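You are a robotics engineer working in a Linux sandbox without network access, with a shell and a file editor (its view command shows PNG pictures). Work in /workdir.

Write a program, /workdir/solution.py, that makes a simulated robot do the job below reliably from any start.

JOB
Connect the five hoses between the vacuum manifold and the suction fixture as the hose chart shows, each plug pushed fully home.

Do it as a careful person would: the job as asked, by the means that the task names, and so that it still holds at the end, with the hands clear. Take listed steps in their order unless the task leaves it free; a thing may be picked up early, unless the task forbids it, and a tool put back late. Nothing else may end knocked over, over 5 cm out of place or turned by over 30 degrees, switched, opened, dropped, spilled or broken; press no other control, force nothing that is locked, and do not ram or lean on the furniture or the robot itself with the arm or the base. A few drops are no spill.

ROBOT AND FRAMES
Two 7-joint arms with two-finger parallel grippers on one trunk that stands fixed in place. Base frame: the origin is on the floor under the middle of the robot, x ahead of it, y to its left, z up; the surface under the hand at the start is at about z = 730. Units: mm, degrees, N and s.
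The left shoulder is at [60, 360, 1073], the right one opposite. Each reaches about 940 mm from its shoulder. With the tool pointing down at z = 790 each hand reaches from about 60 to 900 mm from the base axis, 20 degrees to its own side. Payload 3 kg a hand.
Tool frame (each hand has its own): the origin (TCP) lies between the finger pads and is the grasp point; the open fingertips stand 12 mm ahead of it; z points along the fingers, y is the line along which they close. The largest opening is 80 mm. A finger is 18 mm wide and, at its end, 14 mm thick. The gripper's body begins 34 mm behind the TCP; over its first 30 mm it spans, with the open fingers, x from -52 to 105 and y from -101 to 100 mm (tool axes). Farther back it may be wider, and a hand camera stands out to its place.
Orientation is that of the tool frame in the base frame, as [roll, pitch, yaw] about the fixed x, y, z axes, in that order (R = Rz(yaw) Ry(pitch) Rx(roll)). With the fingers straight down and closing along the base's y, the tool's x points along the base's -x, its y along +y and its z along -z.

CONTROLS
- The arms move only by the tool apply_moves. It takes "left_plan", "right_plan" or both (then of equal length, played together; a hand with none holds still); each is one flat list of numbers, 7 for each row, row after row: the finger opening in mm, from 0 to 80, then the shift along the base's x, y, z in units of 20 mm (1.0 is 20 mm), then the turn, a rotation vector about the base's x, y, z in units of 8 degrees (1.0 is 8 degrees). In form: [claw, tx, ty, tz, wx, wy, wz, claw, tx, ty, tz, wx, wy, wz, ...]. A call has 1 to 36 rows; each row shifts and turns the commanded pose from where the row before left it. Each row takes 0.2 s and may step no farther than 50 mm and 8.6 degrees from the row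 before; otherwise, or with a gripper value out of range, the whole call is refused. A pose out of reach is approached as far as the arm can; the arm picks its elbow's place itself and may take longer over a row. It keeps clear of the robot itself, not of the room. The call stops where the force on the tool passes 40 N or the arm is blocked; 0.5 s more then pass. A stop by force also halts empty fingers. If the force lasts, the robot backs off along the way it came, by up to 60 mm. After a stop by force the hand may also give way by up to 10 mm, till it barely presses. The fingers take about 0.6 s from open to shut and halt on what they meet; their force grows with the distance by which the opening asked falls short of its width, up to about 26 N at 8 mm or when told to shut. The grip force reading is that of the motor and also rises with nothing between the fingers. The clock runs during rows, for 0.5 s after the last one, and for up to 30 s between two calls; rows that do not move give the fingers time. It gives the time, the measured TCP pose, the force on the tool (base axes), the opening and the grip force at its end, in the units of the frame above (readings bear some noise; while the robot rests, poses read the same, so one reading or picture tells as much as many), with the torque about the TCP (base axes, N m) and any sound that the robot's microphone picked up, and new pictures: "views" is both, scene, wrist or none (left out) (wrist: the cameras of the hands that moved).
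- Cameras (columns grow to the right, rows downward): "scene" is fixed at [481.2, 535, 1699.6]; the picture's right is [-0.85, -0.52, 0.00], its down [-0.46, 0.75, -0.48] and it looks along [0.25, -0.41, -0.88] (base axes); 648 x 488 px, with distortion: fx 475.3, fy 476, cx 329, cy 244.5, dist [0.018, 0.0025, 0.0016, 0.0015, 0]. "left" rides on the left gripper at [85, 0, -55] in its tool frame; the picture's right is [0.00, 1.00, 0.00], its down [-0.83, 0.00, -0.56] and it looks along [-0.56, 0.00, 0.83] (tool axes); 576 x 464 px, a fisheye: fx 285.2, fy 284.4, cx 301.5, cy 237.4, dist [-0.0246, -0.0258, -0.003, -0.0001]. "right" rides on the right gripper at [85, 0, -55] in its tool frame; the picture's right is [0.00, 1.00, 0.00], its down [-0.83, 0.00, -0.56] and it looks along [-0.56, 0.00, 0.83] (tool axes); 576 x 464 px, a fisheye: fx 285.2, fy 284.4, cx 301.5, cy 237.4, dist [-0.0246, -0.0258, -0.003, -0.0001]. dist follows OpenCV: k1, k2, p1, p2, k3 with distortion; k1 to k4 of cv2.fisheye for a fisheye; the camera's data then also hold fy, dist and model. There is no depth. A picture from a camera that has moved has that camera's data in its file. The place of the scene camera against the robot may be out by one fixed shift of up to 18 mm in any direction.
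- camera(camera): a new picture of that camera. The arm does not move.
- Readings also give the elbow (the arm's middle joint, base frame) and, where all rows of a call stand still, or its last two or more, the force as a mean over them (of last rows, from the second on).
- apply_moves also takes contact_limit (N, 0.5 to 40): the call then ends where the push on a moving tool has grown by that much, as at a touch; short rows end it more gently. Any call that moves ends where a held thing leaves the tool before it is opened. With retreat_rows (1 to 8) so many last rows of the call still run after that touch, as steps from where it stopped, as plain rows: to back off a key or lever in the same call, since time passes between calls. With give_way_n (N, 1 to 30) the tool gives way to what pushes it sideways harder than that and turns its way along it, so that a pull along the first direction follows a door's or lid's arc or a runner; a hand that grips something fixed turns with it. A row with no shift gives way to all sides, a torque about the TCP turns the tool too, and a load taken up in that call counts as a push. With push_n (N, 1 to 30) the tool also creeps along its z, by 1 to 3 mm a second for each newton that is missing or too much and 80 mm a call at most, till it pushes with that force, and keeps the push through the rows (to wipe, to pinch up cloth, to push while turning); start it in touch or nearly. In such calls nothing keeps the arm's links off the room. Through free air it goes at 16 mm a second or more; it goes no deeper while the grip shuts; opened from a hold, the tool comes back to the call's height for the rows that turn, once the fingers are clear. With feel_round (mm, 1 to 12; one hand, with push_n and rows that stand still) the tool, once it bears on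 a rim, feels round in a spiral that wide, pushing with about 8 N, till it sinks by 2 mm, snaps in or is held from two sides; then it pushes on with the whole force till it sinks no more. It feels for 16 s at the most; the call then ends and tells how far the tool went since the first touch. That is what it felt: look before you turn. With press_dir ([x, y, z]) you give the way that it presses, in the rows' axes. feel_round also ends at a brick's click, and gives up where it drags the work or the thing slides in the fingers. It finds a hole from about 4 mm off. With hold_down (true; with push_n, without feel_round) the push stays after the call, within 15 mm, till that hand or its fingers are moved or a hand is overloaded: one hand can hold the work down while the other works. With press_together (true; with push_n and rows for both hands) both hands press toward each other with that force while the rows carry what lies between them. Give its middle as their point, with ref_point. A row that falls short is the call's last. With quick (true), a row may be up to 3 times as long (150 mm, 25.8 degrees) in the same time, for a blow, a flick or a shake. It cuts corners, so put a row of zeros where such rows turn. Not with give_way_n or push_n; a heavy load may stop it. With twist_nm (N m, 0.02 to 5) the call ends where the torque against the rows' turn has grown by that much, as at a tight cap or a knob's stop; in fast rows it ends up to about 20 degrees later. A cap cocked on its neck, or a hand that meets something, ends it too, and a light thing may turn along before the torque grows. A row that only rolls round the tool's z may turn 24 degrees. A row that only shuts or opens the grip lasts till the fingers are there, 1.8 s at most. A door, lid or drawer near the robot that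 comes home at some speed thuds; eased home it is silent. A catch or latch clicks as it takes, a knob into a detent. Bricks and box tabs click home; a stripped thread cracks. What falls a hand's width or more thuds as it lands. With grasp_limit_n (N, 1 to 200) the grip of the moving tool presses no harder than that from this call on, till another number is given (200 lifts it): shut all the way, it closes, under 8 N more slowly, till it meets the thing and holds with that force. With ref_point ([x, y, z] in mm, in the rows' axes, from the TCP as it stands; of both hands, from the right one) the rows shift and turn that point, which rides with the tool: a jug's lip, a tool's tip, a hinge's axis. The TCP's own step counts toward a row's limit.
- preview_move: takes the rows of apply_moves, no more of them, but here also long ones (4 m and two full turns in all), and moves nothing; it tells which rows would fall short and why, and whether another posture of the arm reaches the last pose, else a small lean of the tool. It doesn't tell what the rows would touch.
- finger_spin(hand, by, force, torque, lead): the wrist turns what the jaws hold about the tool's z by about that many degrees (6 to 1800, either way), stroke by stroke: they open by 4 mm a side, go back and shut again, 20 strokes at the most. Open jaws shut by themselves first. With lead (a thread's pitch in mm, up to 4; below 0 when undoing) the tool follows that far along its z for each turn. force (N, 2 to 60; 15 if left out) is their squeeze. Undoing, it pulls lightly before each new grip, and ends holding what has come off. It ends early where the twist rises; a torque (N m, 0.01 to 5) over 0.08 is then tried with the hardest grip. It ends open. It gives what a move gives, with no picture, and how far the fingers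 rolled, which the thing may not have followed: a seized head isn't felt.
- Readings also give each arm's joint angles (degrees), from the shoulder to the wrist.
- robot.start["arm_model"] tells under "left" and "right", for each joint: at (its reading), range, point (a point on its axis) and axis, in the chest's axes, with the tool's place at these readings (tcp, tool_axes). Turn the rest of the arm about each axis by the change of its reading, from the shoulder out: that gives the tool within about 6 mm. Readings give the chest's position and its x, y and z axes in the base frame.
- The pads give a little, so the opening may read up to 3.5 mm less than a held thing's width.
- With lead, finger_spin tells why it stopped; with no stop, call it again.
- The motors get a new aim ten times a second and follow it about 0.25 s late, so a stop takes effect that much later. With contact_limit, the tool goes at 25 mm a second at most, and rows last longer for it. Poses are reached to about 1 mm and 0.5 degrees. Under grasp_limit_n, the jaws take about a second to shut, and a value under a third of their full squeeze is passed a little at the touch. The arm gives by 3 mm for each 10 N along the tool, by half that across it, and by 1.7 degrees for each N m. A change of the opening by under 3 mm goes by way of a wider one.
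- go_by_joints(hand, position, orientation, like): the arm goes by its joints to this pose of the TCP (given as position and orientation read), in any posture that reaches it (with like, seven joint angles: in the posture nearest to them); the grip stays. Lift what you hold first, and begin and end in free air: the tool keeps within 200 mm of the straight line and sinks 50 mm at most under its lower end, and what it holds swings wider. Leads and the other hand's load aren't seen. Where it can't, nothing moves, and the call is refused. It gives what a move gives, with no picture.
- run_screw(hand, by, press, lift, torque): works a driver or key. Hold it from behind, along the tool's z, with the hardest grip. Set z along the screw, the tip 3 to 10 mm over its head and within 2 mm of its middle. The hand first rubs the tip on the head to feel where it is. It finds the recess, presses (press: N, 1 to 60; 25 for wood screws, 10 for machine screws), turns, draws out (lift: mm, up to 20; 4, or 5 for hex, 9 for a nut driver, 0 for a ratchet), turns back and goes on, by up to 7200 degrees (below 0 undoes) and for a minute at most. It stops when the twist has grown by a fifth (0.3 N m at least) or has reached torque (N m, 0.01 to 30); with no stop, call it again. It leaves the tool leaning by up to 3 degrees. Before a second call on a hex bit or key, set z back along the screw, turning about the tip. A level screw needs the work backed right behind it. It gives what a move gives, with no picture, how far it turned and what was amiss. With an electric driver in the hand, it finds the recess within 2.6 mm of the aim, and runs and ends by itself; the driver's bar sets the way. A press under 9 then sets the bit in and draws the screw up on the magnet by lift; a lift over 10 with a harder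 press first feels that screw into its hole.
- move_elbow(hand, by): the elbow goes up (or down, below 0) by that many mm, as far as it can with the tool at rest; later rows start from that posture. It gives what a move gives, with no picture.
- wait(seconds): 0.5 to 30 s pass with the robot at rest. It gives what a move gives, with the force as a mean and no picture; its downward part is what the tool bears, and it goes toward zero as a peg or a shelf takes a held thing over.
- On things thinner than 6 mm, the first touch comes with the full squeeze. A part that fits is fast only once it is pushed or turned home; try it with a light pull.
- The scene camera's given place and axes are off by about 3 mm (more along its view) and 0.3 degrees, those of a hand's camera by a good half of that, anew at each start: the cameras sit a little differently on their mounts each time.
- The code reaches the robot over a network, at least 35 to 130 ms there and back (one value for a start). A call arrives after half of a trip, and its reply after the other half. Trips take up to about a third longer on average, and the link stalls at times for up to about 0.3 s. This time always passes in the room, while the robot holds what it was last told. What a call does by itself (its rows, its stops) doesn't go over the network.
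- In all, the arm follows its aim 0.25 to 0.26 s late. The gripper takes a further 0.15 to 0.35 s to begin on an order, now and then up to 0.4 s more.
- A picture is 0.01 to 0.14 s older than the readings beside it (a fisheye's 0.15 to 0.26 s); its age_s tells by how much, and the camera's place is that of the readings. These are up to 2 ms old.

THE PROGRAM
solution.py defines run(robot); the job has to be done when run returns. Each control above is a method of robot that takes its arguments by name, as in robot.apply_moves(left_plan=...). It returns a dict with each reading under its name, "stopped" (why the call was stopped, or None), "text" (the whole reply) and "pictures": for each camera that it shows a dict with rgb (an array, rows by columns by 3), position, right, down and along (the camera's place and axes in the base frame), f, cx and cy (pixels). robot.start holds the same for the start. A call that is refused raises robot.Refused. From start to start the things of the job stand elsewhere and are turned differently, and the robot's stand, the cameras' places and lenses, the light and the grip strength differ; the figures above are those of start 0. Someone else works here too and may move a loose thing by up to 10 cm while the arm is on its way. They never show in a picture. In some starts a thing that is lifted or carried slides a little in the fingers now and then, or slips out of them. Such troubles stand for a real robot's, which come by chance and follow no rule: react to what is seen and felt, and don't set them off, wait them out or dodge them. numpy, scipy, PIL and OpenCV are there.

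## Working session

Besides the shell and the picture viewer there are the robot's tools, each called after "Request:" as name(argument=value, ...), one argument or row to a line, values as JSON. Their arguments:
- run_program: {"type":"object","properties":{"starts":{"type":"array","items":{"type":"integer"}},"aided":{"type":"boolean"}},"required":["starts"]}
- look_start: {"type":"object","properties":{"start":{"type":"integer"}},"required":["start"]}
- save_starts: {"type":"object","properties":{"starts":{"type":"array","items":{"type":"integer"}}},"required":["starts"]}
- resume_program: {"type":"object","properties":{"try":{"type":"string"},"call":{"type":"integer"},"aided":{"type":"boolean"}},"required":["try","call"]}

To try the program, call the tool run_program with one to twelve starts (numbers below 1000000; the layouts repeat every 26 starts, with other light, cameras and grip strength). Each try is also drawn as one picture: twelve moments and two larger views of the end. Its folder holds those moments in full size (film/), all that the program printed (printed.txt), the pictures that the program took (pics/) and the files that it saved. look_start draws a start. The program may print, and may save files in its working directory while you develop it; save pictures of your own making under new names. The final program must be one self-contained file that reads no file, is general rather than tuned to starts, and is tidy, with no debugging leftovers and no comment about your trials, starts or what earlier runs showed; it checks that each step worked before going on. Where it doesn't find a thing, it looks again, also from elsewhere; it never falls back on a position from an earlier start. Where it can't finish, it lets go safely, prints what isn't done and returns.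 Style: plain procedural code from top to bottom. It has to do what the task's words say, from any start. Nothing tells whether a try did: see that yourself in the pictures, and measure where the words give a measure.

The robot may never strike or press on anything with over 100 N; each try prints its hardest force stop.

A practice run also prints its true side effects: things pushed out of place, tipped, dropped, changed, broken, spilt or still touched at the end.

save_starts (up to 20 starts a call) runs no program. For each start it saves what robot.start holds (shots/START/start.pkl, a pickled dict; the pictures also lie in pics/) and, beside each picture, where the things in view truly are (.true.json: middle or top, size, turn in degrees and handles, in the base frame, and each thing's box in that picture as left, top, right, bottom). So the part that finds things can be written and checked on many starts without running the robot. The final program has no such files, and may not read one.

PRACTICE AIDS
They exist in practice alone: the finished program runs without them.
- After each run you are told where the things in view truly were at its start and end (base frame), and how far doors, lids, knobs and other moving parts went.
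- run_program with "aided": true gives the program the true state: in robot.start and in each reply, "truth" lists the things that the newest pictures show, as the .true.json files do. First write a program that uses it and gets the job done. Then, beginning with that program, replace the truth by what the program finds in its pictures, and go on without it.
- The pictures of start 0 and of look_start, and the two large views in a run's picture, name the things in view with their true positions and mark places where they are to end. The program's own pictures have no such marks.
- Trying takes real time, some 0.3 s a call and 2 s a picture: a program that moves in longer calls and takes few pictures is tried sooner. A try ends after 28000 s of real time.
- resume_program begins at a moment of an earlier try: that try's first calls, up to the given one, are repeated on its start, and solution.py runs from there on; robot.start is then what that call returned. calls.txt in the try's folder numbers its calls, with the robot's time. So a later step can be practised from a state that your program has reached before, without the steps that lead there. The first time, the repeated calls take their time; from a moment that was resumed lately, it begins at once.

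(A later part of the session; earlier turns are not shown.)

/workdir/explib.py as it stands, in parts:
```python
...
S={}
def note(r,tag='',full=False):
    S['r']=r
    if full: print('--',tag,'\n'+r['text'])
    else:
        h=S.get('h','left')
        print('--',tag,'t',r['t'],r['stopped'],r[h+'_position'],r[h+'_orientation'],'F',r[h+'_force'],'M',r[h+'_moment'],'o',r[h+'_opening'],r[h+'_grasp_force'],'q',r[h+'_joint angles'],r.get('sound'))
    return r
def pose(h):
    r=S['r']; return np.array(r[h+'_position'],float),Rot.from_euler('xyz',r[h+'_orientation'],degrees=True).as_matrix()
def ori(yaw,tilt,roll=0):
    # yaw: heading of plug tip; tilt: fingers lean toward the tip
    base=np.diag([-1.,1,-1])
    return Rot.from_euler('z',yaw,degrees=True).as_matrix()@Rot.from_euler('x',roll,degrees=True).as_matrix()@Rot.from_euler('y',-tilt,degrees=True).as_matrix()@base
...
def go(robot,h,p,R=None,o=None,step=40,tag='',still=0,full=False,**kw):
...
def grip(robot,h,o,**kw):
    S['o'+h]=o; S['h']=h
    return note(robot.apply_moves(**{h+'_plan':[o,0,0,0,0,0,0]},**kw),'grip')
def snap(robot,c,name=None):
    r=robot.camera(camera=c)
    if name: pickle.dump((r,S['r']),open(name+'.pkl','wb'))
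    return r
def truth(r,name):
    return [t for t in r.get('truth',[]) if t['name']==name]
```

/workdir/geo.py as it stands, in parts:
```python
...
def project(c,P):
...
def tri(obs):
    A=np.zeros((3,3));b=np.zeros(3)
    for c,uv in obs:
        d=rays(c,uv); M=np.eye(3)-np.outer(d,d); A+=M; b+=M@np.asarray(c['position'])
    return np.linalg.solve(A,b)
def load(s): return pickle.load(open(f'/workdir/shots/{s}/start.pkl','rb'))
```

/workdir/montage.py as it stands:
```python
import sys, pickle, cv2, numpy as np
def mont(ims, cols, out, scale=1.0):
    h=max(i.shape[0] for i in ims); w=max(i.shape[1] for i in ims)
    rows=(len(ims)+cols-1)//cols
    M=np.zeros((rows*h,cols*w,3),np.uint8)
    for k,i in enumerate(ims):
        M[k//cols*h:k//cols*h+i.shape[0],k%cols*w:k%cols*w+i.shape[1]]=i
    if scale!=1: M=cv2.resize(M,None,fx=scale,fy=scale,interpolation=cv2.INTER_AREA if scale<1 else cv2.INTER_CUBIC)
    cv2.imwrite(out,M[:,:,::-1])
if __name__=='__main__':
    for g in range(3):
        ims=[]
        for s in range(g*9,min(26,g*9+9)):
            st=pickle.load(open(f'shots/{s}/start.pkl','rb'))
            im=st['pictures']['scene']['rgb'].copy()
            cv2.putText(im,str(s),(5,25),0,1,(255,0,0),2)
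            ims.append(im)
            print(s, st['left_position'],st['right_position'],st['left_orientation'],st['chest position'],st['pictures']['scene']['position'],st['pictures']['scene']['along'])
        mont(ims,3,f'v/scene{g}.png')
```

Request:
run_program(
  starts=[0],
  aided=true,
)

```text
start 0: the program ran to its end; ended at 24 s after 32 calls; force stops 0; side effects: red hose a is still touched; picture: runs/003_start0/film.png
truly, at the start (base frame, mm): red hose middle [548.0, 139.0, 735.0]; red hose plug middle [542.0, 408.0, 738.0], turned 2.0 degrees; red hose plug middle [527.0, -127.0, 738.0], turned 169.0 degrees; yellow hose middle [702.0, 111.0, 734.0]; yellow hose plug middle [720.0, 379.0, 738.0], turned -1.0 degrees; yellow hose plug middle [663.0, -155.0, 738.0], turned 166.0 degrees; green hose middle [564.0, 37.0, 736.0]; green hose plug middle [652.0, 287.0, 738.0], turned -32.0 degrees; green hose plug middle [524.0, -227.0, 738.0], turned 171.0 degrees; blue hose middle [746.0, -25.0, 734.0]; blue hose plug middle [737.0, 244.0, 738.0], turned 17.0 degrees; blue hose plug middle [755.0, -294.0, 738.0], turned 14.0 degrees; white hose middle [689.0, -52.0, 735.0]; white hose plug middle [634.0, 211.0, 738.0], turned -169.0 degrees; white hose plug middle [731.0, -317.0, 738.0], turned 8.0 degrees
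truly, at the end (base frame, mm): red hose middle [521.0, 95.0, 757.0]; red hose plug middle [598.0, 249.0, 825.0], turned -88.0 degrees; red hose plug middle [515.0, -146.0, 738.0], turned 165.0 degrees; yellow hose middle [702.0, 111.0, 734.0]; yellow hose plug middle [720.0, 379.0, 738.0], turned -1.0 degrees; yellow hose plug middle [663.0, -155.0, 738.0], turned 166.0 degrees; green hose middle [563.0, 37.0, 735.0]; green hose plug middle [652.0, 286.0, 738.0], turned -32.0 degrees; blue hose middle [746.0, -25.0, 734.0]; blue hose plug middle [737.0, 244.0, 738.0], turned 17.0 degrees; blue hose plug middle [755.0, -294.0, 738.0], turned 14.0 degrees; white hose middle [689.0, -52.0, 735.0]; white hose plug middle [634.0, 211.0, 738.0], turned -169.0 degrees
 [10.3, 26.3, -14.8, 138.6, -12.1, 15.7, 100.4] None
--  
t: 14.9
left_position: [541.3, 412.4, 743.6]
left_orientation: [180.0, 10.2, -88.2]
left_force: [0.0, 0.6, 0.7]
left_moment: [-0.01, -0.02, 0.01]
left_opening: 40.0
left_grasp_force: 0.1
left_joint angles: [10.8, 30.9, -14.8, 136.9, -11.7, 13.3, 101.2]
left_elbow: [293.2, 338.1, 1304.9]
right_position: [614.2, -266.9, 1136.0]
right_orientation: [-180.0, 0.0, 180.0]
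right_force: [-0.2, 0.3, -0.8]
right_moment: [-0.01, -0.01, -0.02]
right_opening: 80.2
right_grasp_force: 0.1
right_joint angles: [5.2, 0.3, 4.3, 108.5, 0.0, 71.2, 9.6]
right_elbow: [141.6, -347.1, 1390.3]
left joints allow a turn about the tool's z of: [350.0, -70.0]
chest position: [0.1, 0.0, 1073.0]
chest axes: [[1.0, 0.0, 0.0], [0.0, 1.0, 0.0], [0.0, 0.0, 1.0]]
stopped in row 7 (left hand): the force on the tool changed by as much as was asked; the commanded pose now lies on the row's line, as far along as the tool got
--  t 15.7 None [541.2, 411.9, 745.2] [179.9, 10.2, -88.2] F [0.0, 1.0, -1.1] M [0.0, -0.02, 0.03] o 40.0 0.1 q [10.9, 30.7, -14.8, 137.0, -11.7, 13.4, 101.2] None
-- grip t 16.9 None [541.2, 411.9, 745.1] [179.9, 10.2, -88.2] F [-0.4, 1.5, -0.1] M [0.03, 0.0, -0.01] o 15.0 26.4 q [10.9, 30.7, -14.8, 137.0, -11.7, 13.4, 101.2] None
--  t 17.9 None [539.7, 413.7, 821.5] [179.9, 9.9, -87.9] F [-0.6, -0.2, -0.9] M [-0.01, 0.04, 0.01] o 15.0 26.3 q [12.6, 17.8, -17.1, 140.4, -12.4, 22.9, 99.8] None
[{'name': 'red hose plug', 'centre': [540.0, 409.0, 815.0], 'size': [16.0, 16.0, 52.0], 'yaw': 3.0, 'tilt': 90, 'foot_top_z': [804.0, 825.0]}, {'name': 'red hose plug', 'centre': [527.0, -116.0, 738.0], 'size': [16.0, 16.0, 52.0], 'yaw': 170.0, 'tilt': 90, 'foot_top_z': [728.0, 749.0]}]
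--  t 21.0 None [602.1, 249.5, 832.1] [179.9, 10.2, -179.8] F [1.4, 0.4, -0.3] M [0.03, 0.0, 0.01] o 15.0 25.1 q [-0.1, 22.5, 9.8, 132.5, -19.6, 16.0, 27.2] None
[{'name': 'red hose plug', 'centre': [598.0, 249.0, 825.0], 'size': [16.0, 16.0, 52.0], 'yaw': -88.0, 'tilt': 90, 'foot_top_z': [814.0, 836.0]}, {'name': 'red hose plug', 'centre': [515.0, -146.0, 738.0], 'size': [16.0, 16.0, 52.0], 'yaw': 165.0, 'tilt': 90, 'foot_top_z': [728.0, 749.0]}]
--  t 24.2 None [621.2, 58.2, 851.0] [179.9, 34.8, -90.4] F [-0.3, -0.4, -0.2] M [0.0, 0.03, 0.0] o 80.2 0.0 q [5.2, 42.8, 31.9, 104.8, 26.2, 22.3, -86.1] None
[{'name': 'red hose plug', 'centre': [598.0, 250.0, 825.0], 'size': [16.0, 16.0, 52.0], 'yaw': -88.0, 'tilt': 90, 'foot_top_z': [814.0, 836.0]}]
```

```bash
cd /workdir; ls runs/003_start0 runs/003_start0/pics; cut -c1-420 runs/003_start0/printed.txt | head -70; head -20 runs/003_start0/calls.txt | cut -c1-200
cat > show.py <<'E'
import sys,pickle,glob,numpy as np,cv2
from montage import mont
d=sys.argv[1]; ims=[]
for n in sys.argv[4:]:
    r,_=pickle.load(open(f'{d}/{n}.pkl','rb'))
    for c,p in r['pictures'].items():
        im=p['rgb'].copy(); cv2.putText(im,n,(5,20),0,.7,(255,0,0),2); ims.append(im)
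mont(ims,int(sys.argv[2]),'v/a.png',float(sys.argv[3]))
E
python3 show.py runs/003_start0 3 1.1 a1 a2 a3 a4 a5 a6 a7 a9 a10
```

```text
runs/003_start0:
a1.pkl
a10.pkl
a11.pkl
a2.pkl
a3.pkl
a4.pkl
a5.pkl
a6.pkl
a7.pkl
a8.pkl
a9.pkl
calls.txt
film
film.png
pics
printed.txt
solution.py

runs/003_start0/pics:
000_left.json
000_left.png
000_right.json
000_right.png
000_scene.json
000_scene.png
002_left.json
002_left.png
004_left.json
004_left.png
006_left.json
006_left.png
020_left.json
020_left.png
022_left.json
022_left.png
025_left.json
025_left.png
028_left.json
028_left.png
030_left.json
030_left.png
032_left.json
032_left.png
035_right.json
035_right.png
036_scene.json
036_scene.png
-- start t 0.0 None [542.9, 239.3, 1039.3] [180.0, 0.0, 180.0] F [0.1, -0.8, 0.8] M [-0.04, 0.01, 0.02] o 80.1 0.0 q [7.3, -6.4, 6.6, 130.9, 0.9, 55.4, 13.3] None
[{'name': 'red hose', 'centre': [548.0, 139.0, 735.0], 'corners': [[531.0, -104.0, 738.0], [543.0, 384.0, 738.0], [543.0, 384.0, 738.0], [531.0, -104.0, 738.0]], 'top_z': 739.0}, {'name': 'red hose plug', 'centre': [542.0, 408.0, 738.0], 'size': [16.0, 16.0, 52.0], 'yaw': 2.0, 'tilt': 90, 'foot_top_z': [727.0, 749.0]}]
--  
t: 2.0
left_position: [700.2, 167.8, 852.5]
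left_orientation: [179.8, 14.8, 179.7]
left_force: [0.4, -0.5, 1.4]
left_moment: [0.01, 0.04, 0.03]
left_opening: 80.1
left_grasp_force: 0.1
left_joint angles: [14.0, 32.9, 2.6, 110.9, -14.5, 22.7, 28.5]
left_elbow: [291.1, 300.5, 1295.8]
right_position: [613.7, -267.2, 1136.5]
right_orientation: [-180.0, 0.0, 180.0]
right_force: [-0.7, 0.0, 0.1]
right_moment: [0.02, -0.02, -0.01]
right_opening: 80.2
right_grasp_force: 0.0
right_joint angles: [5.2, 0.2, 4.3, 108.6, 0.0, 71.2, 9.6]
right_elbow: [143.5, -346.4, 1389.6]
left joints allow a turn about the tool's z of: [270.0, -140.0]
chest position: [-0.2, -0.1, 1073.0]
chest axes: [[1.0, -0.0001, 0.0003], [0.0001, 1.0, 0.0001], [-0.0003, -0.0001, 1.0]]
taken dict_keys(['stopped', 'text', 'taken', 'truth', 'pictures'])
--  t 3.3 None [759.7, 166.6, 788.8] [-179.7, 14.9, -179.7] F [-0.2, -0.1, -0.5] M [0.02, 0.01, -0.01] o 80.1 0.1 q [13.1, 48.3, 2.5, 94.0, -13.5, 23.8, 26.5] None
--  t 4.3 None [760.3, 210.0, 789.3] [-179.8, 0.3, -180.0] F [-0.6, -0.3, 0.2] M [0.03, 0.03, -0.01] o 80.1 0.1 q [5.8, 51.1, 7.8, 84.0, -8.2, 45.1, 16.4] None
0 [830, 50, 775] left hand would fall short: row 5 (row 5: the arm is stretched; short by 33.0 mm and 0.0 degrees; no clear posture reaches the last pose from here) ['stopped', 'text', 'left hand would fall short', 'truth', 'pictures']
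0 [830, 250, 775] every row is in reach ['stopped', 'text', 'every row is in reach', 'truth', 'pictures']
0 [830, 400, 775] every row is in reach ['stopped', 'text', 'every row is in reach', 'truth', 'pictures']
10 [830, 50, 775] every row is in reach ['stopped', 'text', 'every row is in reach', 'truth', 'pictures']
10 [830, 250, 775] every row is in reach ['stopped', 'text', 'every row is in reach', 'truth', 'pictures']
10 [830, 400, 775] every row is in reach ['stopped', 'text', 'every row is in reach', 'truth', 'pictures']
20 [830, 50, 775] every row is in reach ['stopped', 'text', 'every row is in reach', 'truth', 'pictures']
20 [830, 250, 775] every row is in reach ['stopped', 'text', 'every row is in reach', 'truth', 'pictures']
20 [830, 400, 775] every row is in reach ['stopped', 'text', 'every row is in reach', 'truth', 'pictures']
--  t 7.6 None [599.8, 301.1, 900.4] [179.6, 10.0, 179.9] F [0.2, 0.8, -0.4] M [0.0, 0.03, 0.0] o 80.1 0.0 q [-1.9, 11.5, 7.8, 135.6, -7.3, 23.2, 12.0] None
--  t 10.8 None [543.8, 410.3, 830.0] [-179.9, 10.2, -87.7] F [0.6, 0.9, 0.5] M [0.02, 0.0, 0.05] o 40.0 0.0 q [11.9, 16.7, -16.1, 139.8, -13.8, 24.4, 101.4] None
--  t 12.7 None [540.8, 414.2, 769.8] [-179.7, 9.8, -88.2] F [-0.5, 0.1, 0.3] M [-0.01, 0.0, -0.01] o 40.0 0.0 q [10.3, 26.3, -14.8, 138.6, -12.1, 15.7, 100.4] None
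--  
t: 14.9
left_position: [541.3, 412.4, 743.6]
left_orientation: [180.0, 10.2, -88.2]
left_force: [0.0, 0.6, 0.7]
left_moment: [-0.01, -0.02, 0.01]
left_opening: 40.0
left_grasp_force: 0.1
left_joint angles: [10.8, 30.9, -14.8, 136.9, -11.7, 13.3, 101.2]
left_elbow: [293.2, 338.1, 1304.9]
right_position: [614.2, -266.9, 1136.0]
right_orientation: [-180.0, 0.0, 180.0]
right_force: [-0.2, 0.3, -0.8]
right_moment: [-0.01, -0.01, -0.02]
right_opening: 80.2
right_grasp_force: 0.1
right_joint angles: [5.2, 0.3, 4.3, 108.5, 0.0, 71.2, 9.6]
right_elbow: [141.6, -347.1, 1390.3]
left joints allow a turn about the tool's z of: [350.0, -70.0]
chest position: [0.1, 0.0, 1073.0]
chest axes: [[1.0, 0.0, 0.0], [0.0, 1.0, 0.0], [0.0, 0.0, 1.0]]
stopped in row 7 (left hand): the force on the tool changed by as much as was asked; the commanded pose now lies on the row's line, as far along as the tool got
--  t 15.7 None [541.2, 411.9, 745.2] [179.9, 10.2, -88.2] F [0.0, 1.0, -1.1] M [0.0, -0.02, 0.03] o 40.0 0.1 q [10.9, 30.7, -14.8, 137.0, -11.7, 13.4, 101.2] None
-- grip t 16.9 None [541.2, 411.9, 745.1] [179.9, 10.2, -88.2] F [-0.4, 1.5, -0.1] M [0.03, 0.0, -0.01] o 15.0 26.4 q [10.9, 30.7, -14.8, 137.0, -11.7, 13.4, 101.2] None
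--  t 17.9 None [539.7, 413.7, 821.5] [179.9, 9.9, -87.9] F [-0.6, -0.2, -0.9] M [-0.01, 0.04, 0.01] o 15.0 26.3 q [12.6, 17.8, -17.1, 140.4, -12.4, 22.9, 99.8] None
[{'name': 'red hose plug', 'centre': [540.0, 409.0, 815.0], 'size': [16.0, 16.0, 52.0], 'yaw': 3.0, 'tilt': 90, 'foot_top_z': [804.0, 825.0]}, {'name': 'red hose plug', 'centre': [527.0, -116.0, 738.0], 'size': [16.0, 16.0, 52.0], 'yaw': 170.0, 'tilt': 90, 'foot_top_z': [728.0, 749.0]}]
--  t 21.0 None [602.1, 249.5, 832.1] [179.9, 10.2, -179.8] F [1.4, 0.4, -0.3] M [0.03, 0.0, 0.01] o 15.0 25.1 q [-0.1, 22.5, 9.8, 132.5, -19.6, 16.0, 27.2] None
[{'name': 'red hose plug', 'centre': [598.0, 249.0, 825.0], 'size': [16.0, 16.0, 52.0], 'yaw': -88.0, 'tilt': 90, 'foot_top_z': [814.0, 836.0]}, {'name': 'red hose plug', 'centre': [515.0, -146.0, 738.0], 'size': [16.0, 16.0, 52.0], 'yaw': 165.0, 'tilt': 90, 'foot_top_z': [728.0, 749.0]}]
--  t 24.2 None [621.2, 58.2, 851.0] [179.9, 34.8, -90.4] F [-0.3, -0.4, -0.2] M [0.0, 0.03, 0.0] o 80.2 0.0 q [5.2, 42.8, 31.9, 104.8, 26.2, 22.3, -86.1] None
[{'name': 'red hose plug', 'centre': [598.0, 250.0, 825.0], 'size': [16.0, 16.0, 52.0], 'yaw': -88.0, 'tilt': 90, 'foot_top_z': [814.0, 836.0]}]
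1 2.0 s apply_moves
2 2.1 s camera
3 3.3 s apply_moves
4 3.4 s camera
5 4.3 s apply_moves
6 4.4 s camera
7 4.5 s preview_move
8 4.6 s preview_move
9 4.6 s preview_move
10 4.7 s preview_move
11 4.8 s preview_move
12 4.8 s preview_move
13 4.9 s preview_move
14 5.0 s preview_move
15 5.0 s preview_move
16 7.6 s apply_moves
17 10.8 s apply_moves
18 11.0 s camera
19 12.7 s apply_moves
20 12.8 s camera
```

View /workdir/v/a.png

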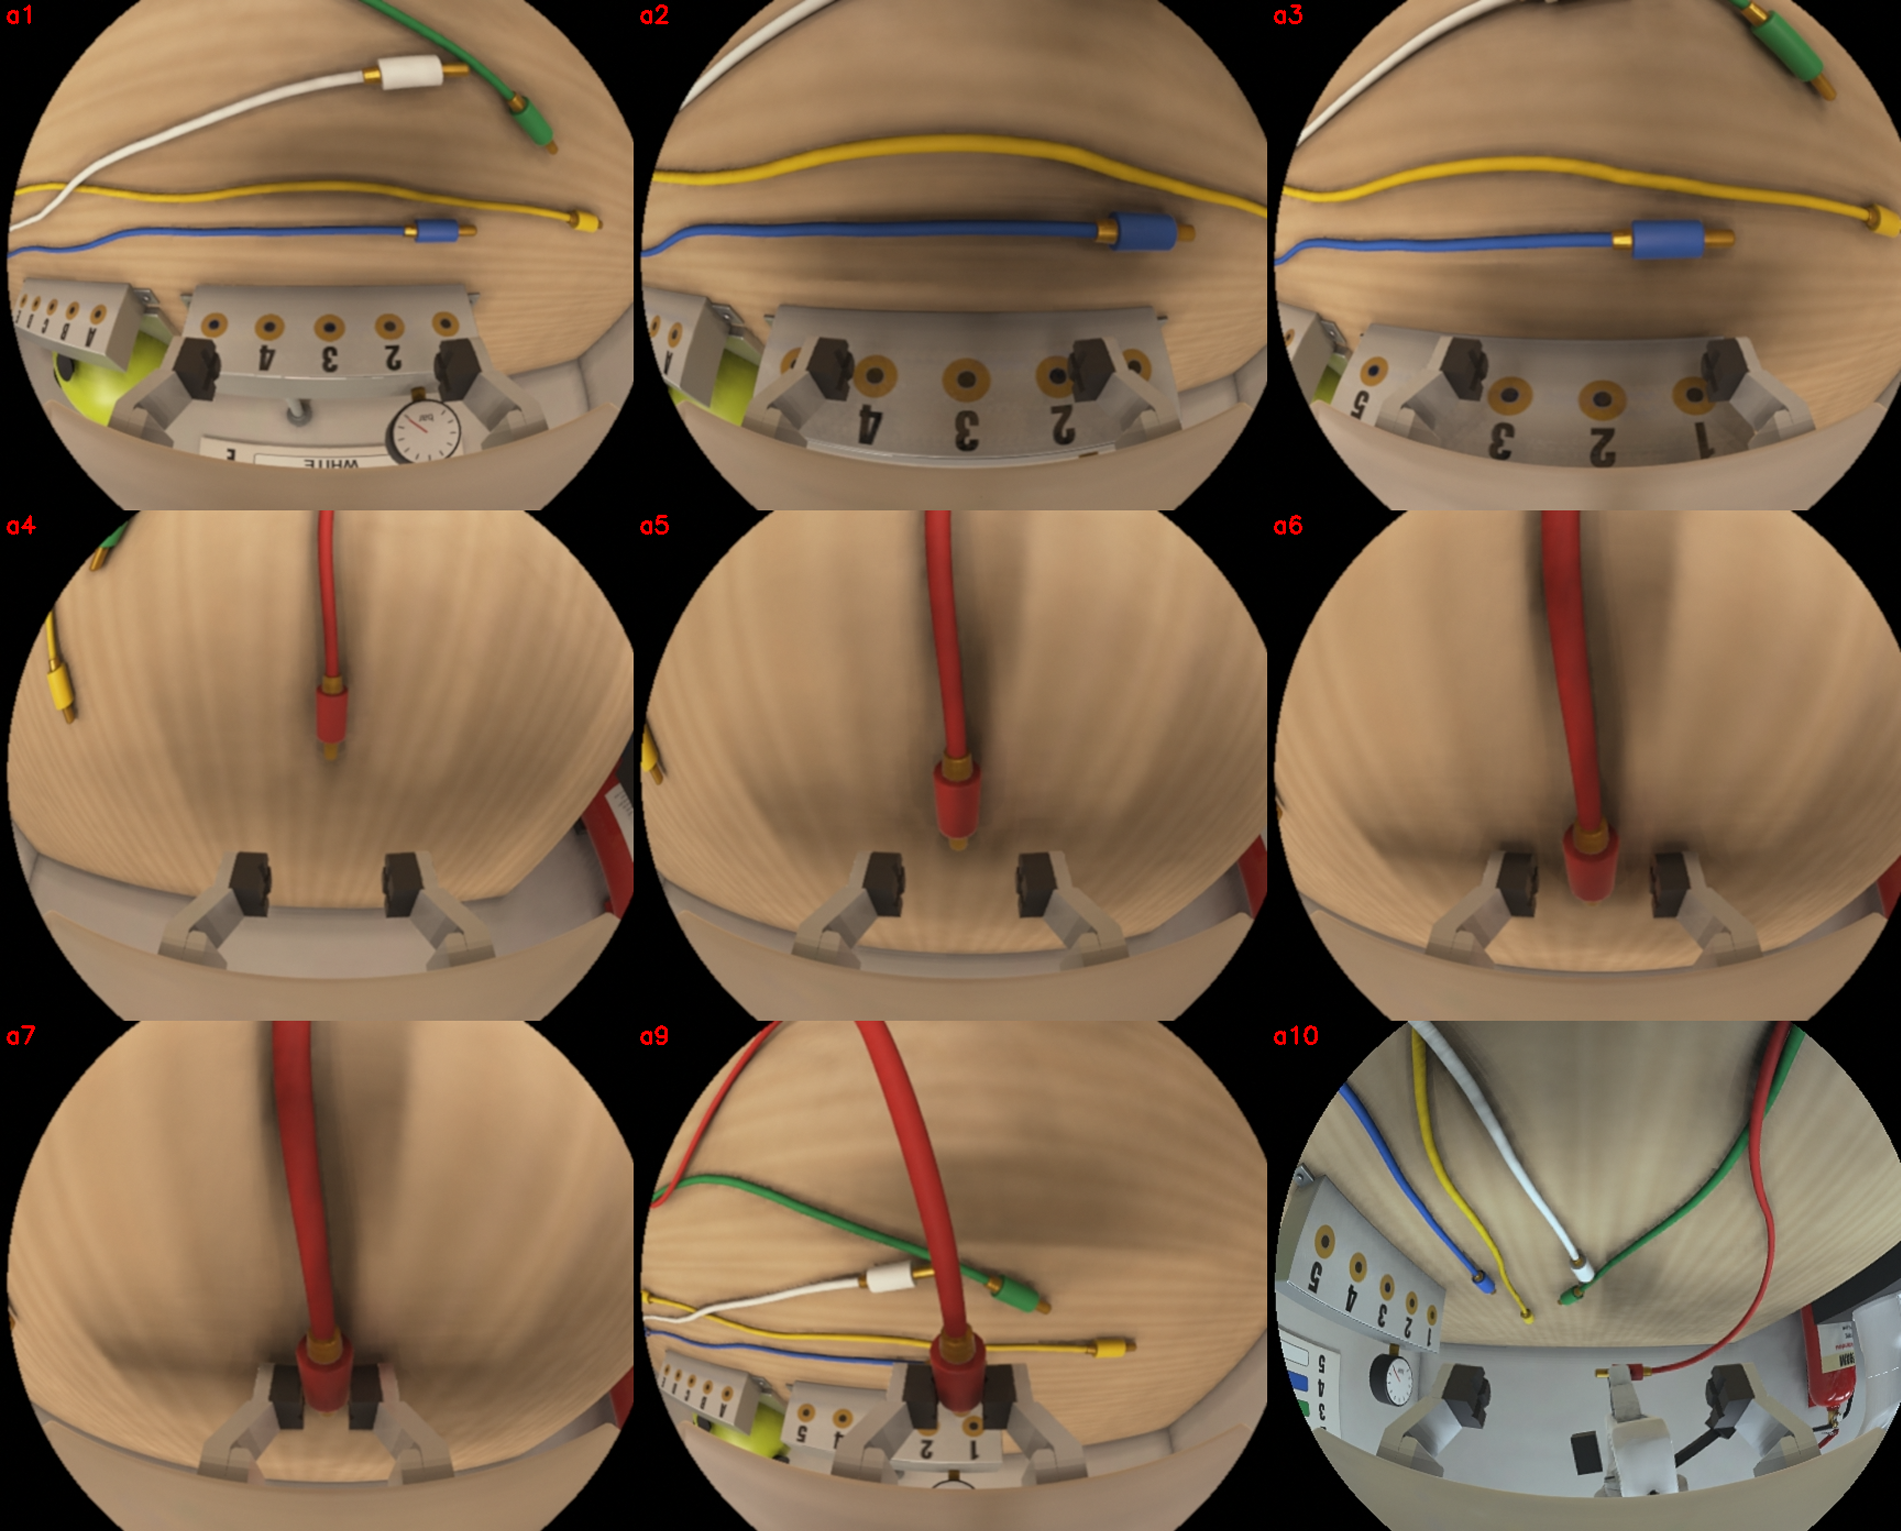

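```bash
cd /workdir; cat > m1.py <<'E'
from geo import *
from montage import mont
def P(n): 
    r,_=pickle.load(open(f'runs/003_start0/{n}.pkl','rb')); return list(r['pictures'].values())[0]
def rect(c,o,u,v,nu,nv,s):
    a,b=np.meshgrid((np.arange(nu)-nu/2+.5)*s,(np.arange(nv)-nv/2+.5)*s)
    uv=project(c,np.array(o)+a[...,None]*np.array(u)+b[...,None]*np.array(v)).astype(np.float32)
    return cv2.remap(c['rgb'],uv[...,0],uv[...,1],cv2.INTER_CUBIC)
if __name__=='__main__':
    obs={}
    for n,g in [('a1',{5:(194,295),4:(245,297),3:(299,298),2:(354,297),1:(405,294)}),('a2',{4:(220,342),3:(302,345),2:(385,342)}),('a3',{5:(97,337),3:(221,359),2:(305,363),1:(390,359)})]:
        c=P(n); G=c['rgb'].astype(float).sum(2)
        for k,(x,y) in g.items():
            w=G[y-7:y+8,x-7:x+8]; m=np.clip((w.min()+np.median(w[[0,-1]]))/2-w,0,None)>0
            yy,xx=np.nonzero(m); obs.setdefault(k,[]).append((c,(x-7+xx.mean(),y-7+yy.mean())))
    for k in sorted(obs):
        X=tri(obs[k]); print(k,X.round(2),[(project(c,X)-uv).round(2) for c,uv in obs[k]])
    ims=[rect(P('a1'),[806,167,770],[0,-1,0],[0,0,-1],1500,500,.2),rect(P('a2'),[806,167,770],[0,-1,0],[0,0,-1],1500,500,.2),rect(P('a3'),[737,244,738],[0,1,0],[1,0,0],1500,400,.1)]
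    for im in ims:
        for x in range(0,1500,50): im[:15 if x%100 else 30,x]=255
        for y in range(0,im.shape[0],50): im[y,:20]=255
    mont(ims,1,'v/a.png')
E
python3 m1.py
```

```text
1 [792.56 250.3  777.76] [array([ 1.61, -2.24]), array([-2.64,  3.7 ])]
2 [806.12 210.93 770.15] [array([ 1.22, -2.39]), array([-0.77,  0.21]), array([-1.2 ,  3.41])]
3 [806.88 166.08 769.74] [array([ 1.  , -2.38]), array([-0.98, -0.03]), array([-0.72,  3.43])]
4 [817.37 118.21 766.07] [array([0.22, 0.1 ]), array([-0.36, -0.15])]
5 [807.23  75.15 769.43] [array([ 0.24, -2.13]), array([-0.51,  2.56])]
```

View /workdir/v/a.png

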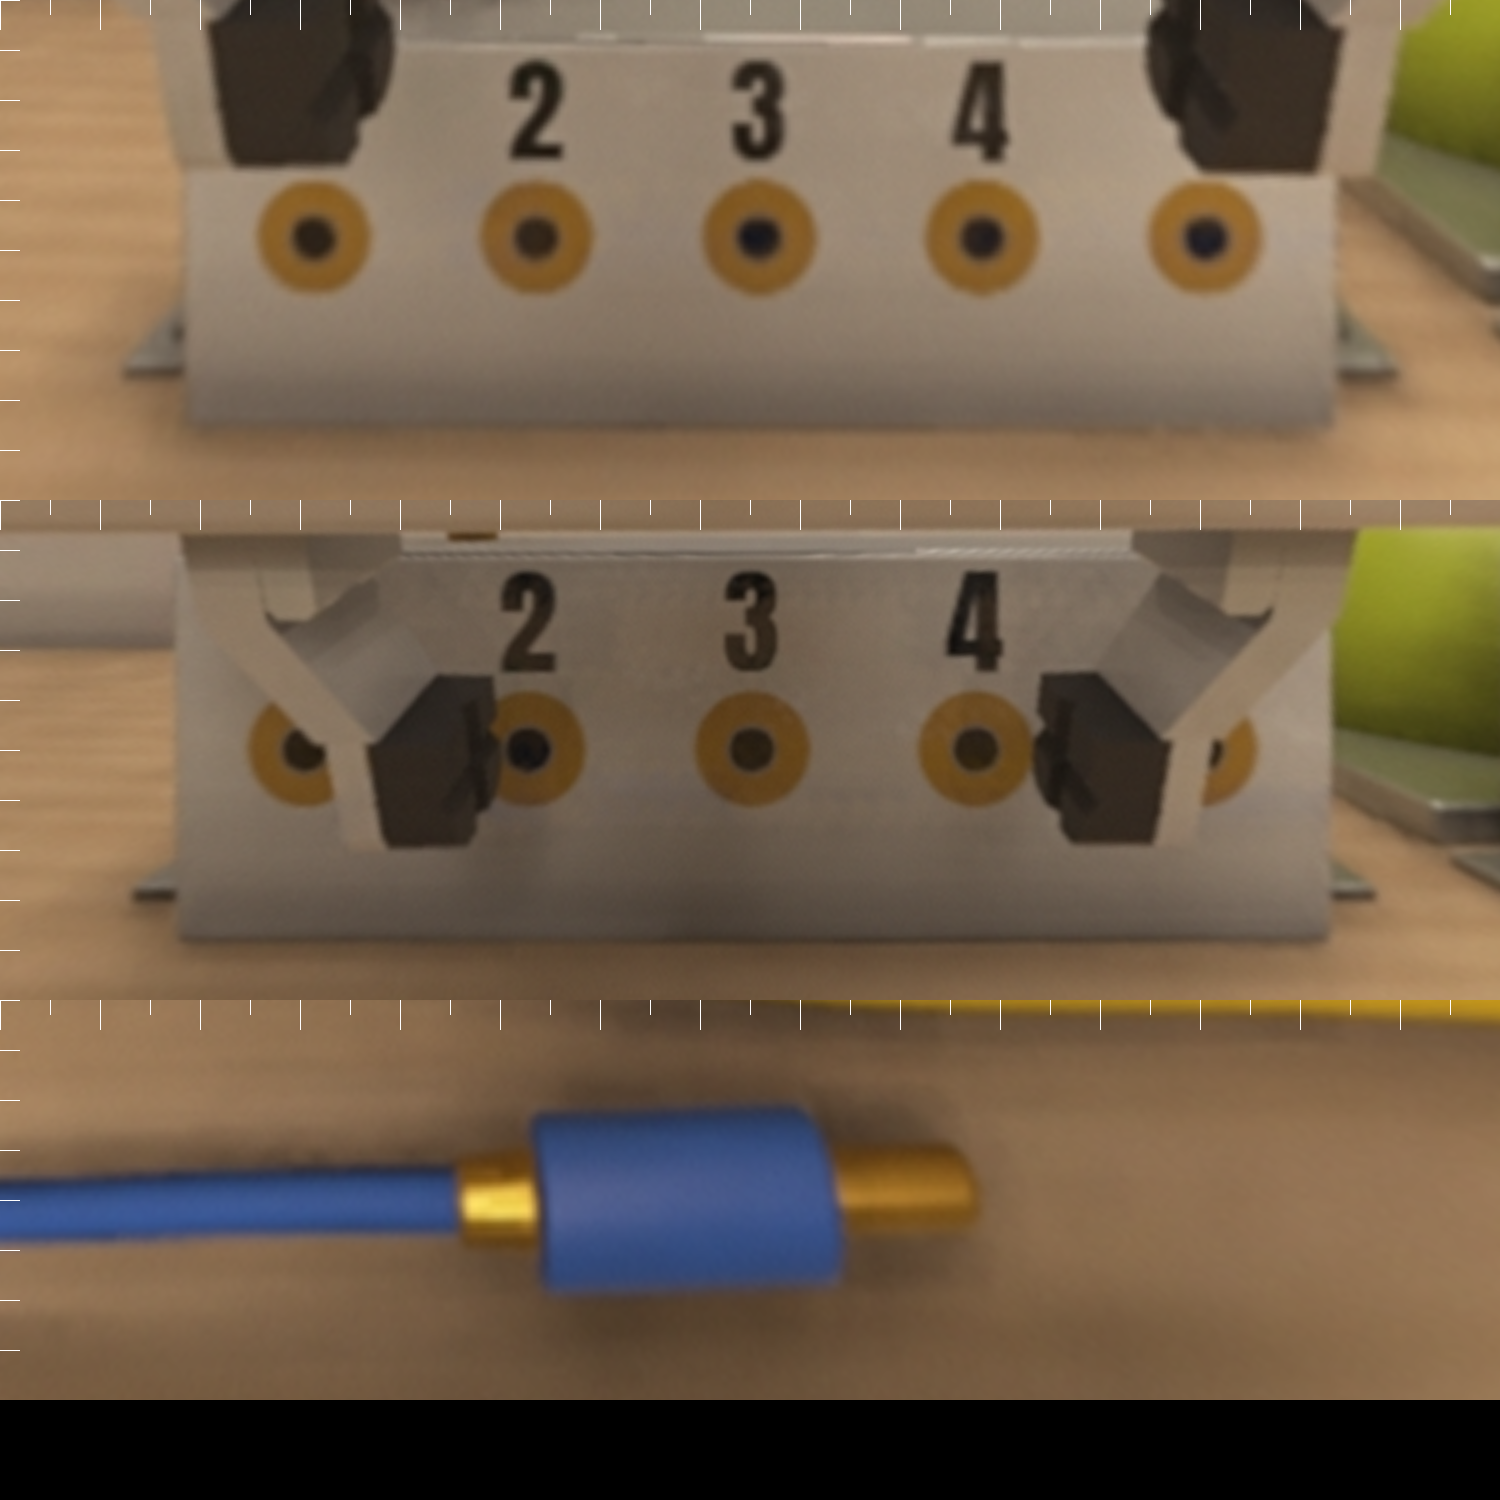

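```bash
cd /workdir; cat > e2.py <<'E'
def fine(robot,h,p,R=None,tag=''):
    for i in range(3):
        go(robot,h,p,R,still=2,tag=tag)
        if np.linalg.norm(pose(h)[0]-p)<0.4: break
def run(robot):
    note(robot.start,'start')
    go(robot,'left',[700,167,850],ori(0,15))
    for i in range(3): note(robot.wait(seconds=0.5),'w')
    snap(robot,'left','a1')
    go(robot,'left',[760,230,790],ori(0,5),still=3)
    snap(robot,'left','a2')
    note(robot.wait(seconds=0.5),'w')
    go(robot,'left',[760,100,800],ori(0,15),still=3)
    snap(robot,'left','a3')
    go(robot,'left',[600,300,900],ori(0,10))
    go(robot,'left',[542,402,830],ori(92,10),o=30)
    fine(robot,'left',[542,402,760],ori(92,10))
    go(robot,'left',[542,402,738],ori(92,10),contact_limit=4,step=5)
    p,R=pose('left')
    go(robot,'left',p+[0,0,1.0])
    grip(robot,'left',0)
    p,R=pose('left')
    off=R.T@(np.array([542,408,738.])-p); print('off',off)
    go(robot,'left',p+[0,0,80])
    go(robot,'left',[700,256,830],ori(0,10))
    R=ori(0,10)
    def tcp(x): return np.array([x-26,256,770.])-R@off
    fine(robot,'left',tcp(800),R)
    r=snap(robot,'left','a4'); print(truth(r,'red hose plug'))
    go(robot,'right',[770,60,840],ori(80,20),still=3)
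    r=snap(robot,'right','a5'); print(truth(r,'red hose plug'))
    S['h']='left'
    for i in range(16):
        r=note(robot.apply_moves(left_plan=[0,0.1,0,0,0,0,0]+[0]*14),'in %d'%i)
        if 'click' in r['text']: print(r['text'])
        if np.linalg.norm(r['left_force'])>30: break
    r=snap(robot,'right','a6'); print(truth(r,'red hose plug'))
    r=snap(robot,'left','a7'); print(truth(r,'red hose plug'))
    for i in range(10):
        r=note(robot.apply_moves(left_plan=[0,-0.1,0,0,0,0,0]+[0]*14),'out %d'%i)
        if np.linalg.norm(r['left_force'])>20 and i>4: break
    r=snap(robot,'right','a8'); print(truth(r,'red hose plug'))
E
cat explib.py e2.py > solution.py
```

```text
(no output)
```

Request:
run_program(
  starts=[0],
  aided=true,
)

```text
start 0: the program ran to its end; ended at 64 s after 53 calls; force stops 0; side effects: red hose a is still touched; picture: runs/004_start0/film.png
truly, at the start (base frame, mm): red hose middle [548.0, 139.0, 735.0]; red hose plug middle [542.0, 408.0, 738.0], turned 2.0 degrees; red hose plug middle [527.0, -127.0, 738.0], turned 169.0 degrees; yellow hose middle [702.0, 111.0, 734.0]; yellow hose plug middle [720.0, 379.0, 738.0], turned -1.0 degrees; yellow hose plug middle [663.0, -155.0, 738.0], turned 166.0 degrees; green hose middle [564.0, 37.0, 736.0]; green hose plug middle [652.0, 287.0, 738.0], turned -32.0 degrees; green hose plug middle [524.0, -227.0, 738.0], turned 171.0 degrees; blue hose middle [746.0, -25.0, 734.0]; blue hose plug middle [737.0, 244.0, 738.0], turned 17.0 degrees; blue hose plug middle [755.0, -294.0, 738.0], turned 14.0 degrees; white hose middle [689.0, -52.0, 735.0]; white hose plug middle [634.0, 211.0, 738.0], turned -169.0 degrees; white hose plug middle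 [731.0, -317.0, 738.0], turned 8.0 degrees
truly, at the end (base frame, mm): red hose middle [597.0, 102.0, 741.0]; red hose plug middle [770.0, 256.0, 769.0], turned -76.0 degrees; red hose plug middle [520.0, -146.0, 738.0], turned 168.0 degrees; yellow hose middle [702.0, 111.0, 734.0]; yellow hose plug middle [720.0, 379.0, 738.0], turned -1.0 degrees; green hose middle [561.0, 37.0, 735.0]; green hose plug middle [648.0, 287.0, 738.0], turned -34.0 degrees; green hose plug middle [525.0, -228.0, 738.0], turned 174.0 degrees; blue hose middle [746.0, -25.0, 734.0]; blue hose plug middle [737.0, 244.0, 738.0], turned 17.0 degrees; white hose middle [689.0, -52.0, 735.0]; white hose plug middle [635.0, 211.0, 738.0], turned -168.0 degrees
 [0.7, 52.9, 8.7, 87.0, -15.4, 31.6, 18.2] None
-- in 12 t 50.9 None [785.7, 256.2, 771.4] [-180.0, 10.1, -179.8] F [-29.0, 2.7, 0.0] M [-0.09, -0.39, -0.04] o 14.8 26.2 q [0.7, 53.0, 8.7, 87.1, -15.5, 31.1, 18.1] None
-- in 13 t 52.1 None [786.1, 256.3, 770.8] [-179.9, 10.7, -179.9] F [-34.0, 3.5, 0.2] M [-0.17, -0.75, -0.06] o 14.7 25.7 q [0.7, 53.0, 8.6, 87.4, -15.6, 30.2, 18.2] None
[{'name': 'red hose plug', 'centre': [780.0, 256.0, 765.0], 'size': [16.0, 16.0, 52.0], 'yaw': -75.0, 'tilt': 98, 'foot_top_z': [751.0, 780.0]}]
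[{'name': 'red hose plug', 'centre': [780.0, 256.0, 765.0], 'size': [16.0, 16.0, 52.0], 'yaw': -75.0, 'tilt': 98, 'foot_top_z': [751.0, 780.0]}]
-- out 0 t 53.4 None [786.0, 256.3, 770.9] [-179.9, 10.6, -179.9] F [-26.1, 2.5, 0.5] M [-0.19, -0.62, -0.07] o 14.7 25.9 q [0.7, 53.0, 8.6, 87.4, -15.6, 30.2, 18.1] None
-- out 1 t 54.5 None [785.9, 256.4, 771.0] [180.0, 10.5, -179.9] F [-18.0, 2.2, -3.9] M [-0.1, -0.42, -0.08] o 14.7 25.9 q [0.7, 52.9, 8.6, 87.4, -15.6, 30.4, 18.2] None
-- out 2 t 55.7 None [785.8, 256.4, 771.1] [180.0, 10.4, -179.9] F [-13.0, 0.6, -3.6] M [-0.02, -0.35, -0.08] o 14.7 25.6 q [0.7, 52.9, 8.6, 87.4, -15.6, 30.5, 18.2] None
-- out 3 t 56.9 None [786.1, 256.4, 772.3] [179.9, 10.3, -179.9] F [-6.6, 0.3, -3.8] M [0.01, -0.14, -0.11] o 14.7 26.0 q [0.8, 52.7, 8.5, 87.5, -15.6, 30.8, 18.3] None
-- out 4 t 58.0 None [786.1, 256.5, 775.1] [180.0, 10.3, -179.7] F [0.4, -0.2, -0.6] M [0.0, -0.02, -0.02] o 14.7 26.1 q [0.7, 52.3, 8.6, 87.7, -15.5, 30.8, 18.3] None
-- out 5 t 59.2 None [783.8, 256.3, 775.1] [179.9, 10.3, -179.7] F [0.0, 0.1, -0.1] M [0.03, -0.01, 0.03] o 14.7 26.1 q [0.7, 52.0, 8.6, 88.3, -15.5, 30.6, 18.4] None
-- out 6 t 60.4 None [781.4, 256.0, 775.1] [179.9, 10.3, -179.7] F [0.2, 0.1, 0.2] M [0.02, 0.0, 0.01] o 14.7 25.8 q [0.8, 51.7, 8.5, 89.0, -15.5, 30.3, 18.5] None
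-- out 7 t 61.5 None [779.6, 256.4, 774.7] [179.9, 10.3, -179.7] F [0.9, 1.4, 0.3] M [0.0, 0.02, 0.0] o 14.7 26.3 q [0.7, 51.4, 8.5, 89.5, -15.6, 30.0, 18.6] None
-- out 8 t 62.7 None [777.9, 256.6, 775.6] [179.9, 10.3, -179.7] F [-0.1, 0.1, 0.3] M [0.0, 0.01, 0.0] o 14.7 25.8 q [0.7, 51.0, 8.5, 90.1, -15.6, 29.8, 18.7] None
-- out 9 t 63.9 None [775.8, 256.3, 774.4] [179.9, 10.3, -179.7] F [-0.2, 1.2, -0.7] M [-0.03, 0.02, 0.02] o 14.7 26.1 q [0.7, 50.8, 8.4, 90.7, -15.7, 29.4, 18.8] None
[{'name': 'red hose plug', 'centre': [770.0, 256.0, 769.0], 'size': [16.0, 16.0, 52.0], 'yaw': -76.0, 'tilt': 98, 'foot_top_z': [755.0, 783.0]}]
```

```bash
cd /workdir; sed 's/ q \[.*//' runs/004_start0/printed.txt | cut -c1-220 | head -42; python3 show.py runs/004_start0 3 1.0 a4 a5 a6 a7 a8 a3
cat > m2.py <<'E'
from geo import *
from m1 import rect
def P(n): 
    r,_=pickle.load(open(f'runs/004_start0/{n}.pkl','rb')); return list(r['pictures'].values())[0]
obs={}
for n in ['a1','a2','a3']:
    c=P(n); G=c['rgb'].astype(float).sum(2)
    for k in range(1,6):
        x,y=project(c,[806,256-45*(k-1),770]).round().astype(int)
        r=8 if n!='a1' else 6
        w=G[y-r:y+r+1,x-r:x+r+1]; m=np.clip((w.min()+np.median(w[[0,-1]]))/2-w,0,None)>0
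        if m[[0,-1]].any() or m[:,[0,-1]].any(): continue
        yy,xx=np.nonzero(m); obs.setdefault(k,[]).append((c,(x-r+xx.mean(),y-r+yy.mean())))
for k in sorted(obs):
    if len(obs[k])>1:
        X=tri(obs[k]); print(k,X.round(2),[(project(c,X)-uv).round(2) for c,uv in obs[k]])
E
python3 m2.py
```

```text
-- start t 0.0 None [542.9, 239.3, 1039.3] [180.0, 0.0, 180.0] F [0.1, -0.8, 0.8] M [-0.04, 0.01, 0.02] o 80.1 0.0
--  t 2.0 None [700.0, 167.9, 853.0] [179.9, 14.9, 179.7] F [0.1, -0.3, 1.4] M [-0.01, 0.02, 0.03] o 80.1 0.1
-- w t 3.1 None [699.8, 167.7, 852.3] [180.0, 15.0, 179.7] F [0.8, 0.4, 0.0] M [-0.01, -0.02, 0.02] o 80.1 0.0
-- w t 4.1 None [699.8, 167.7, 852.3] [180.0, 15.0, 179.7] F [0.3, -0.6, 0.0] M [0.01, 0.02, 0.0] o 80.1 0.0
-- w t 5.2 None [699.8, 167.7, 852.3] [180.0, 15.0, 179.7] F [-0.2, -0.4, 0.9] M [-0.04, -0.03, -0.01] o 80.1 0.1
--  t 7.1 None [759.7, 230.5, 788.5] [-179.8, 4.9, -179.5] F [0.1, 0.3, 0.4] M [-0.02, 0.01, 0.01] o 80.1 0.0
-- w t 8.2 None [759.7, 230.4, 788.6] [-179.9, 4.9, -179.5] F [-0.6, -0.6, 0.1] M [0.04, 0.03, 0.0] o 80.1 0.0
--  t 10.2 None [761.9, 99.0, 799.3] [179.9, 15.1, 179.8] F [0.0, 0.6, -0.5] M [-0.02, -0.01, -0.05] o 80.1 0.1
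--  t 12.9 None [598.7, 300.1, 899.5] [179.9, 9.9, 179.8] F [-0.2, -0.3, -0.5] M [0.03, -0.02, -0.02] o 80.1 0.1
--  t 16.7 None [543.3, 400.5, 830.6] [179.9, 10.1, -88.0] F [0.6, -0.1, 0.0] M [0.01, -0.01, 0.0] o 30.5 0.1
--  t 18.0 None [541.9, 404.3, 760.5] [179.9, 10.1, -88.0] F [-0.1, -0.3, 1.0] M [-0.01, 0.01, 0.02] o 30.5 0.0
--  t 19.2 None [541.5, 401.1, 759.0] [-179.8, 9.7, -87.9] F [0.1, -0.2, 0.4] M [-0.03, 0.02, 0.0] o 30.5 0.0
--  t 20.4 None [541.9, 402.4, 760.1] [179.9, 10.1, -88.0] F [0.8, 0.4, -0.4] M [0.0, -0.02, 0.02] o 30.5 0.0
--  t 22.2 stopped in row 5 (left hand): the force on the tool changed by as much as was asked; the commanded pose now lies on the row's line, as far along as the tool got [542.3, 401.4, 743.7] [179.9, 10.1, -88.0] F [-0
--  t 23.0 None [542.4, 401.4, 743.7] [179.9, 10.1, -88.0] F [0.2, -0.1, 0.7] M [0.0, -0.06, -0.01] o 30.5 0.3
-- grip t 24.2 None [542.5, 401.4, 743.7] [180.0, 10.1, -88.0] F [-0.1, 0.7, -0.1] M [0.01, 0.01, 0.01] o 14.8 26.2
off [-5.51135175  0.26935874  6.77144355]
--  t 25.2 None [540.9, 400.9, 824.2] [179.9, 10.1, -88.0] F [-1.1, -0.6, -0.9] M [0.01, 0.0, 0.01] o 14.8 25.7
--  t 28.1 None [700.6, 256.6, 830.0] [-179.9, 10.1, -179.7] F [-0.2, 0.3, 0.1] M [0.01, -0.08, -0.03] o 14.9 26.0
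--  t 29.7 None [767.4, 254.9, 776.2] [-179.8, 10.0, 179.8] F [-0.2, 0.3, -0.4] M [0.0, 0.02, 0.05] o 14.9 25.5
--  t 30.9 None [767.9, 256.1, 776.0] [179.8, 9.7, 179.7] F [0.1, 0.2, -0.5] M [0.03, -0.03, -0.04] o 14.9 26.5
--  t 32.1 None [767.9, 255.8, 775.9] [-179.8, 10.0, -179.7] F [-0.7, -0.2, -0.6] M [-0.01, 0.01, 0.03] o 14.9 25.8
[{'name': 'red hose plug', 'centre': [774.0, 256.0, 770.0], 'size': [16.0, 16.0, 52.0], 'yaw': -90.0, 'tilt': 90, 'foot_top_z': [759.0, 781.0]}, {'name': 'red hose plug', 'centre': [520.0, -146.0, 738.0], 'size': [16.0, 
--  t 35.7 None [766.5, 59.7, 840.1] [-180.0, 19.9, -100.1] F [-0.4, 0.2, 0.7] M [0.0, -0.02, 0.01] o 80.2 0.2
[{'name': 'red hose plug', 'centre': [774.0, 255.0, 770.0], 'size': [16.0, 16.0, 52.0], 'yaw': -90.0, 'tilt': 90, 'foot_top_z': [759.0, 781.0]}]
-- in 0 t 36.9 None [768.5, 255.9, 775.9] [-179.8, 10.0, -179.7] F [0.9, 0.4, -0.5] M [0.01, 0.0, 0.02] o 14.8 26.2
-- in 1 t 38.1 None [770.9, 256.0, 775.7] [-179.8, 10.0, -179.7] F [-0.4, 0.0, 0.2] M [0.01, -0.03, 0.01] o 14.8 25.6
-- in 2 t 39.2 None [773.3, 256.6, 774.8] [179.9, 10.3, -179.8] F [-0.2, 0.7, 0.1] M [0.01, 0.01, 0.02] o 14.8 26.0
-- in 3 t 40.4 None [773.7, 255.9, 774.7] [179.9, 10.2, -179.7] F [-4.4, 0.1, 0.1] M [-0.01, 0.0, 0.03] o 14.8 25.8
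-- in 4 t 41.6 None [773.8, 256.0, 774.7] [179.9, 10.0, -179.8] F [-8.5, 0.7, 0.9] M [-0.01, 0.02, 0.0] o 14.8 26.6
-- in 5 t 42.8 None [773.9, 256.0, 774.6] [179.9, 9.8, -179.7] F [-18.9, 2.5, 2.3] M [0.03, 0.01, 0.02] o 14.8 25.8
-- in 6 t 43.9 None [774.8, 255.9, 773.2] [179.8, 9.6, -179.7] F [-21.7, 2.4, 1.2] M [0.01, 0.1, 0.06] o 14.8 26.0
-- in 7 t 45.1 None [776.1, 255.9, 772.0] [179.8, 9.5, -179.6] F [-22.2, 2.1, 1.0] M [0.03, 0.05, 0.06] o 14.9 26.1
-- in 8 t 46.3 None [777.9, 255.9, 771.3] [179.8, 9.3, -179.7] F [-23.2, 1.6, -0.8] M [0.02, 0.13, 0.01] o 14.9 26.1
-- in 9 t 47.4 None [780.8, 256.0, 771.4] [179.8, 9.3, -179.7] F [-19.2, 1.3, -2.5] M [0.01, 0.14, 0.04] o 14.9 25.9
-- in 10 t 48.6 None [782.1, 256.0, 771.3] [179.8, 9.3, -179.7] F [-22.8, 1.3, -0.9] M [0.0, 0.11, 0.02] o 14.9 25.8
-- in 11 t 49.8 None [785.3, 256.1, 771.7] [179.9, 9.7, -179.7] F [-23.3, 3.2, -0.1] M [-0.07, -0.11, 0.05] o 14.9 25.8
-- in 12 t 50.9 None [785.7, 256.2, 771.4] [-180.0, 10.1, -179.8] F [-29.0, 2.7, 0.0] M [-0.09, -0.39, -0.04] o 14.8 26.2
-- in 13 t 52.1 None [786.1, 256.3, 770.8] [-179.9, 10.7, -179.9] F [-34.0, 3.5, 0.2] M [-0.17, -0.75, -0.06] o 14.7 25.7
[{'name': 'red hose plug', 'centre': [780.0, 256.0, 765.0], 'size': [16.0, 16.0, 52.0], 'yaw': -75.0, 'tilt': 98, 'foot_top_z': [751.0, 780.0]}]
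[{'name': 'red hose plug', 'centre': [780.0, 256.0, 765.0], 'size': [16.0, 16.0, 52.0], 'yaw': -75.0, 'tilt': 98, 'foot_top_z': [751.0, 780.0]}]
-- out 0 t 53.4 None [786.0, 256.3, 770.9] [-179.9, 10.6, -179.9] F [-26.1, 2.5, 0.5] M [-0.19, -0.62, -0.07] o 14.7 25.9
1 [805.84 256.65 768.81] [array([0.01, 0.16]), array([ 0.02, -0.18])]
2 [805.91 211.79 768.85] [array([ 0.03, -0.07]), array([-0. ,  0.1])]
4 [806.96 121.72 768.27] [array([0.01, 0.  ]), array([-0.  ,  0.02])]
5 [807.16  76.31 767.84] [array([-0.  , -0.07]), array([-0.01,  0.11])]
```

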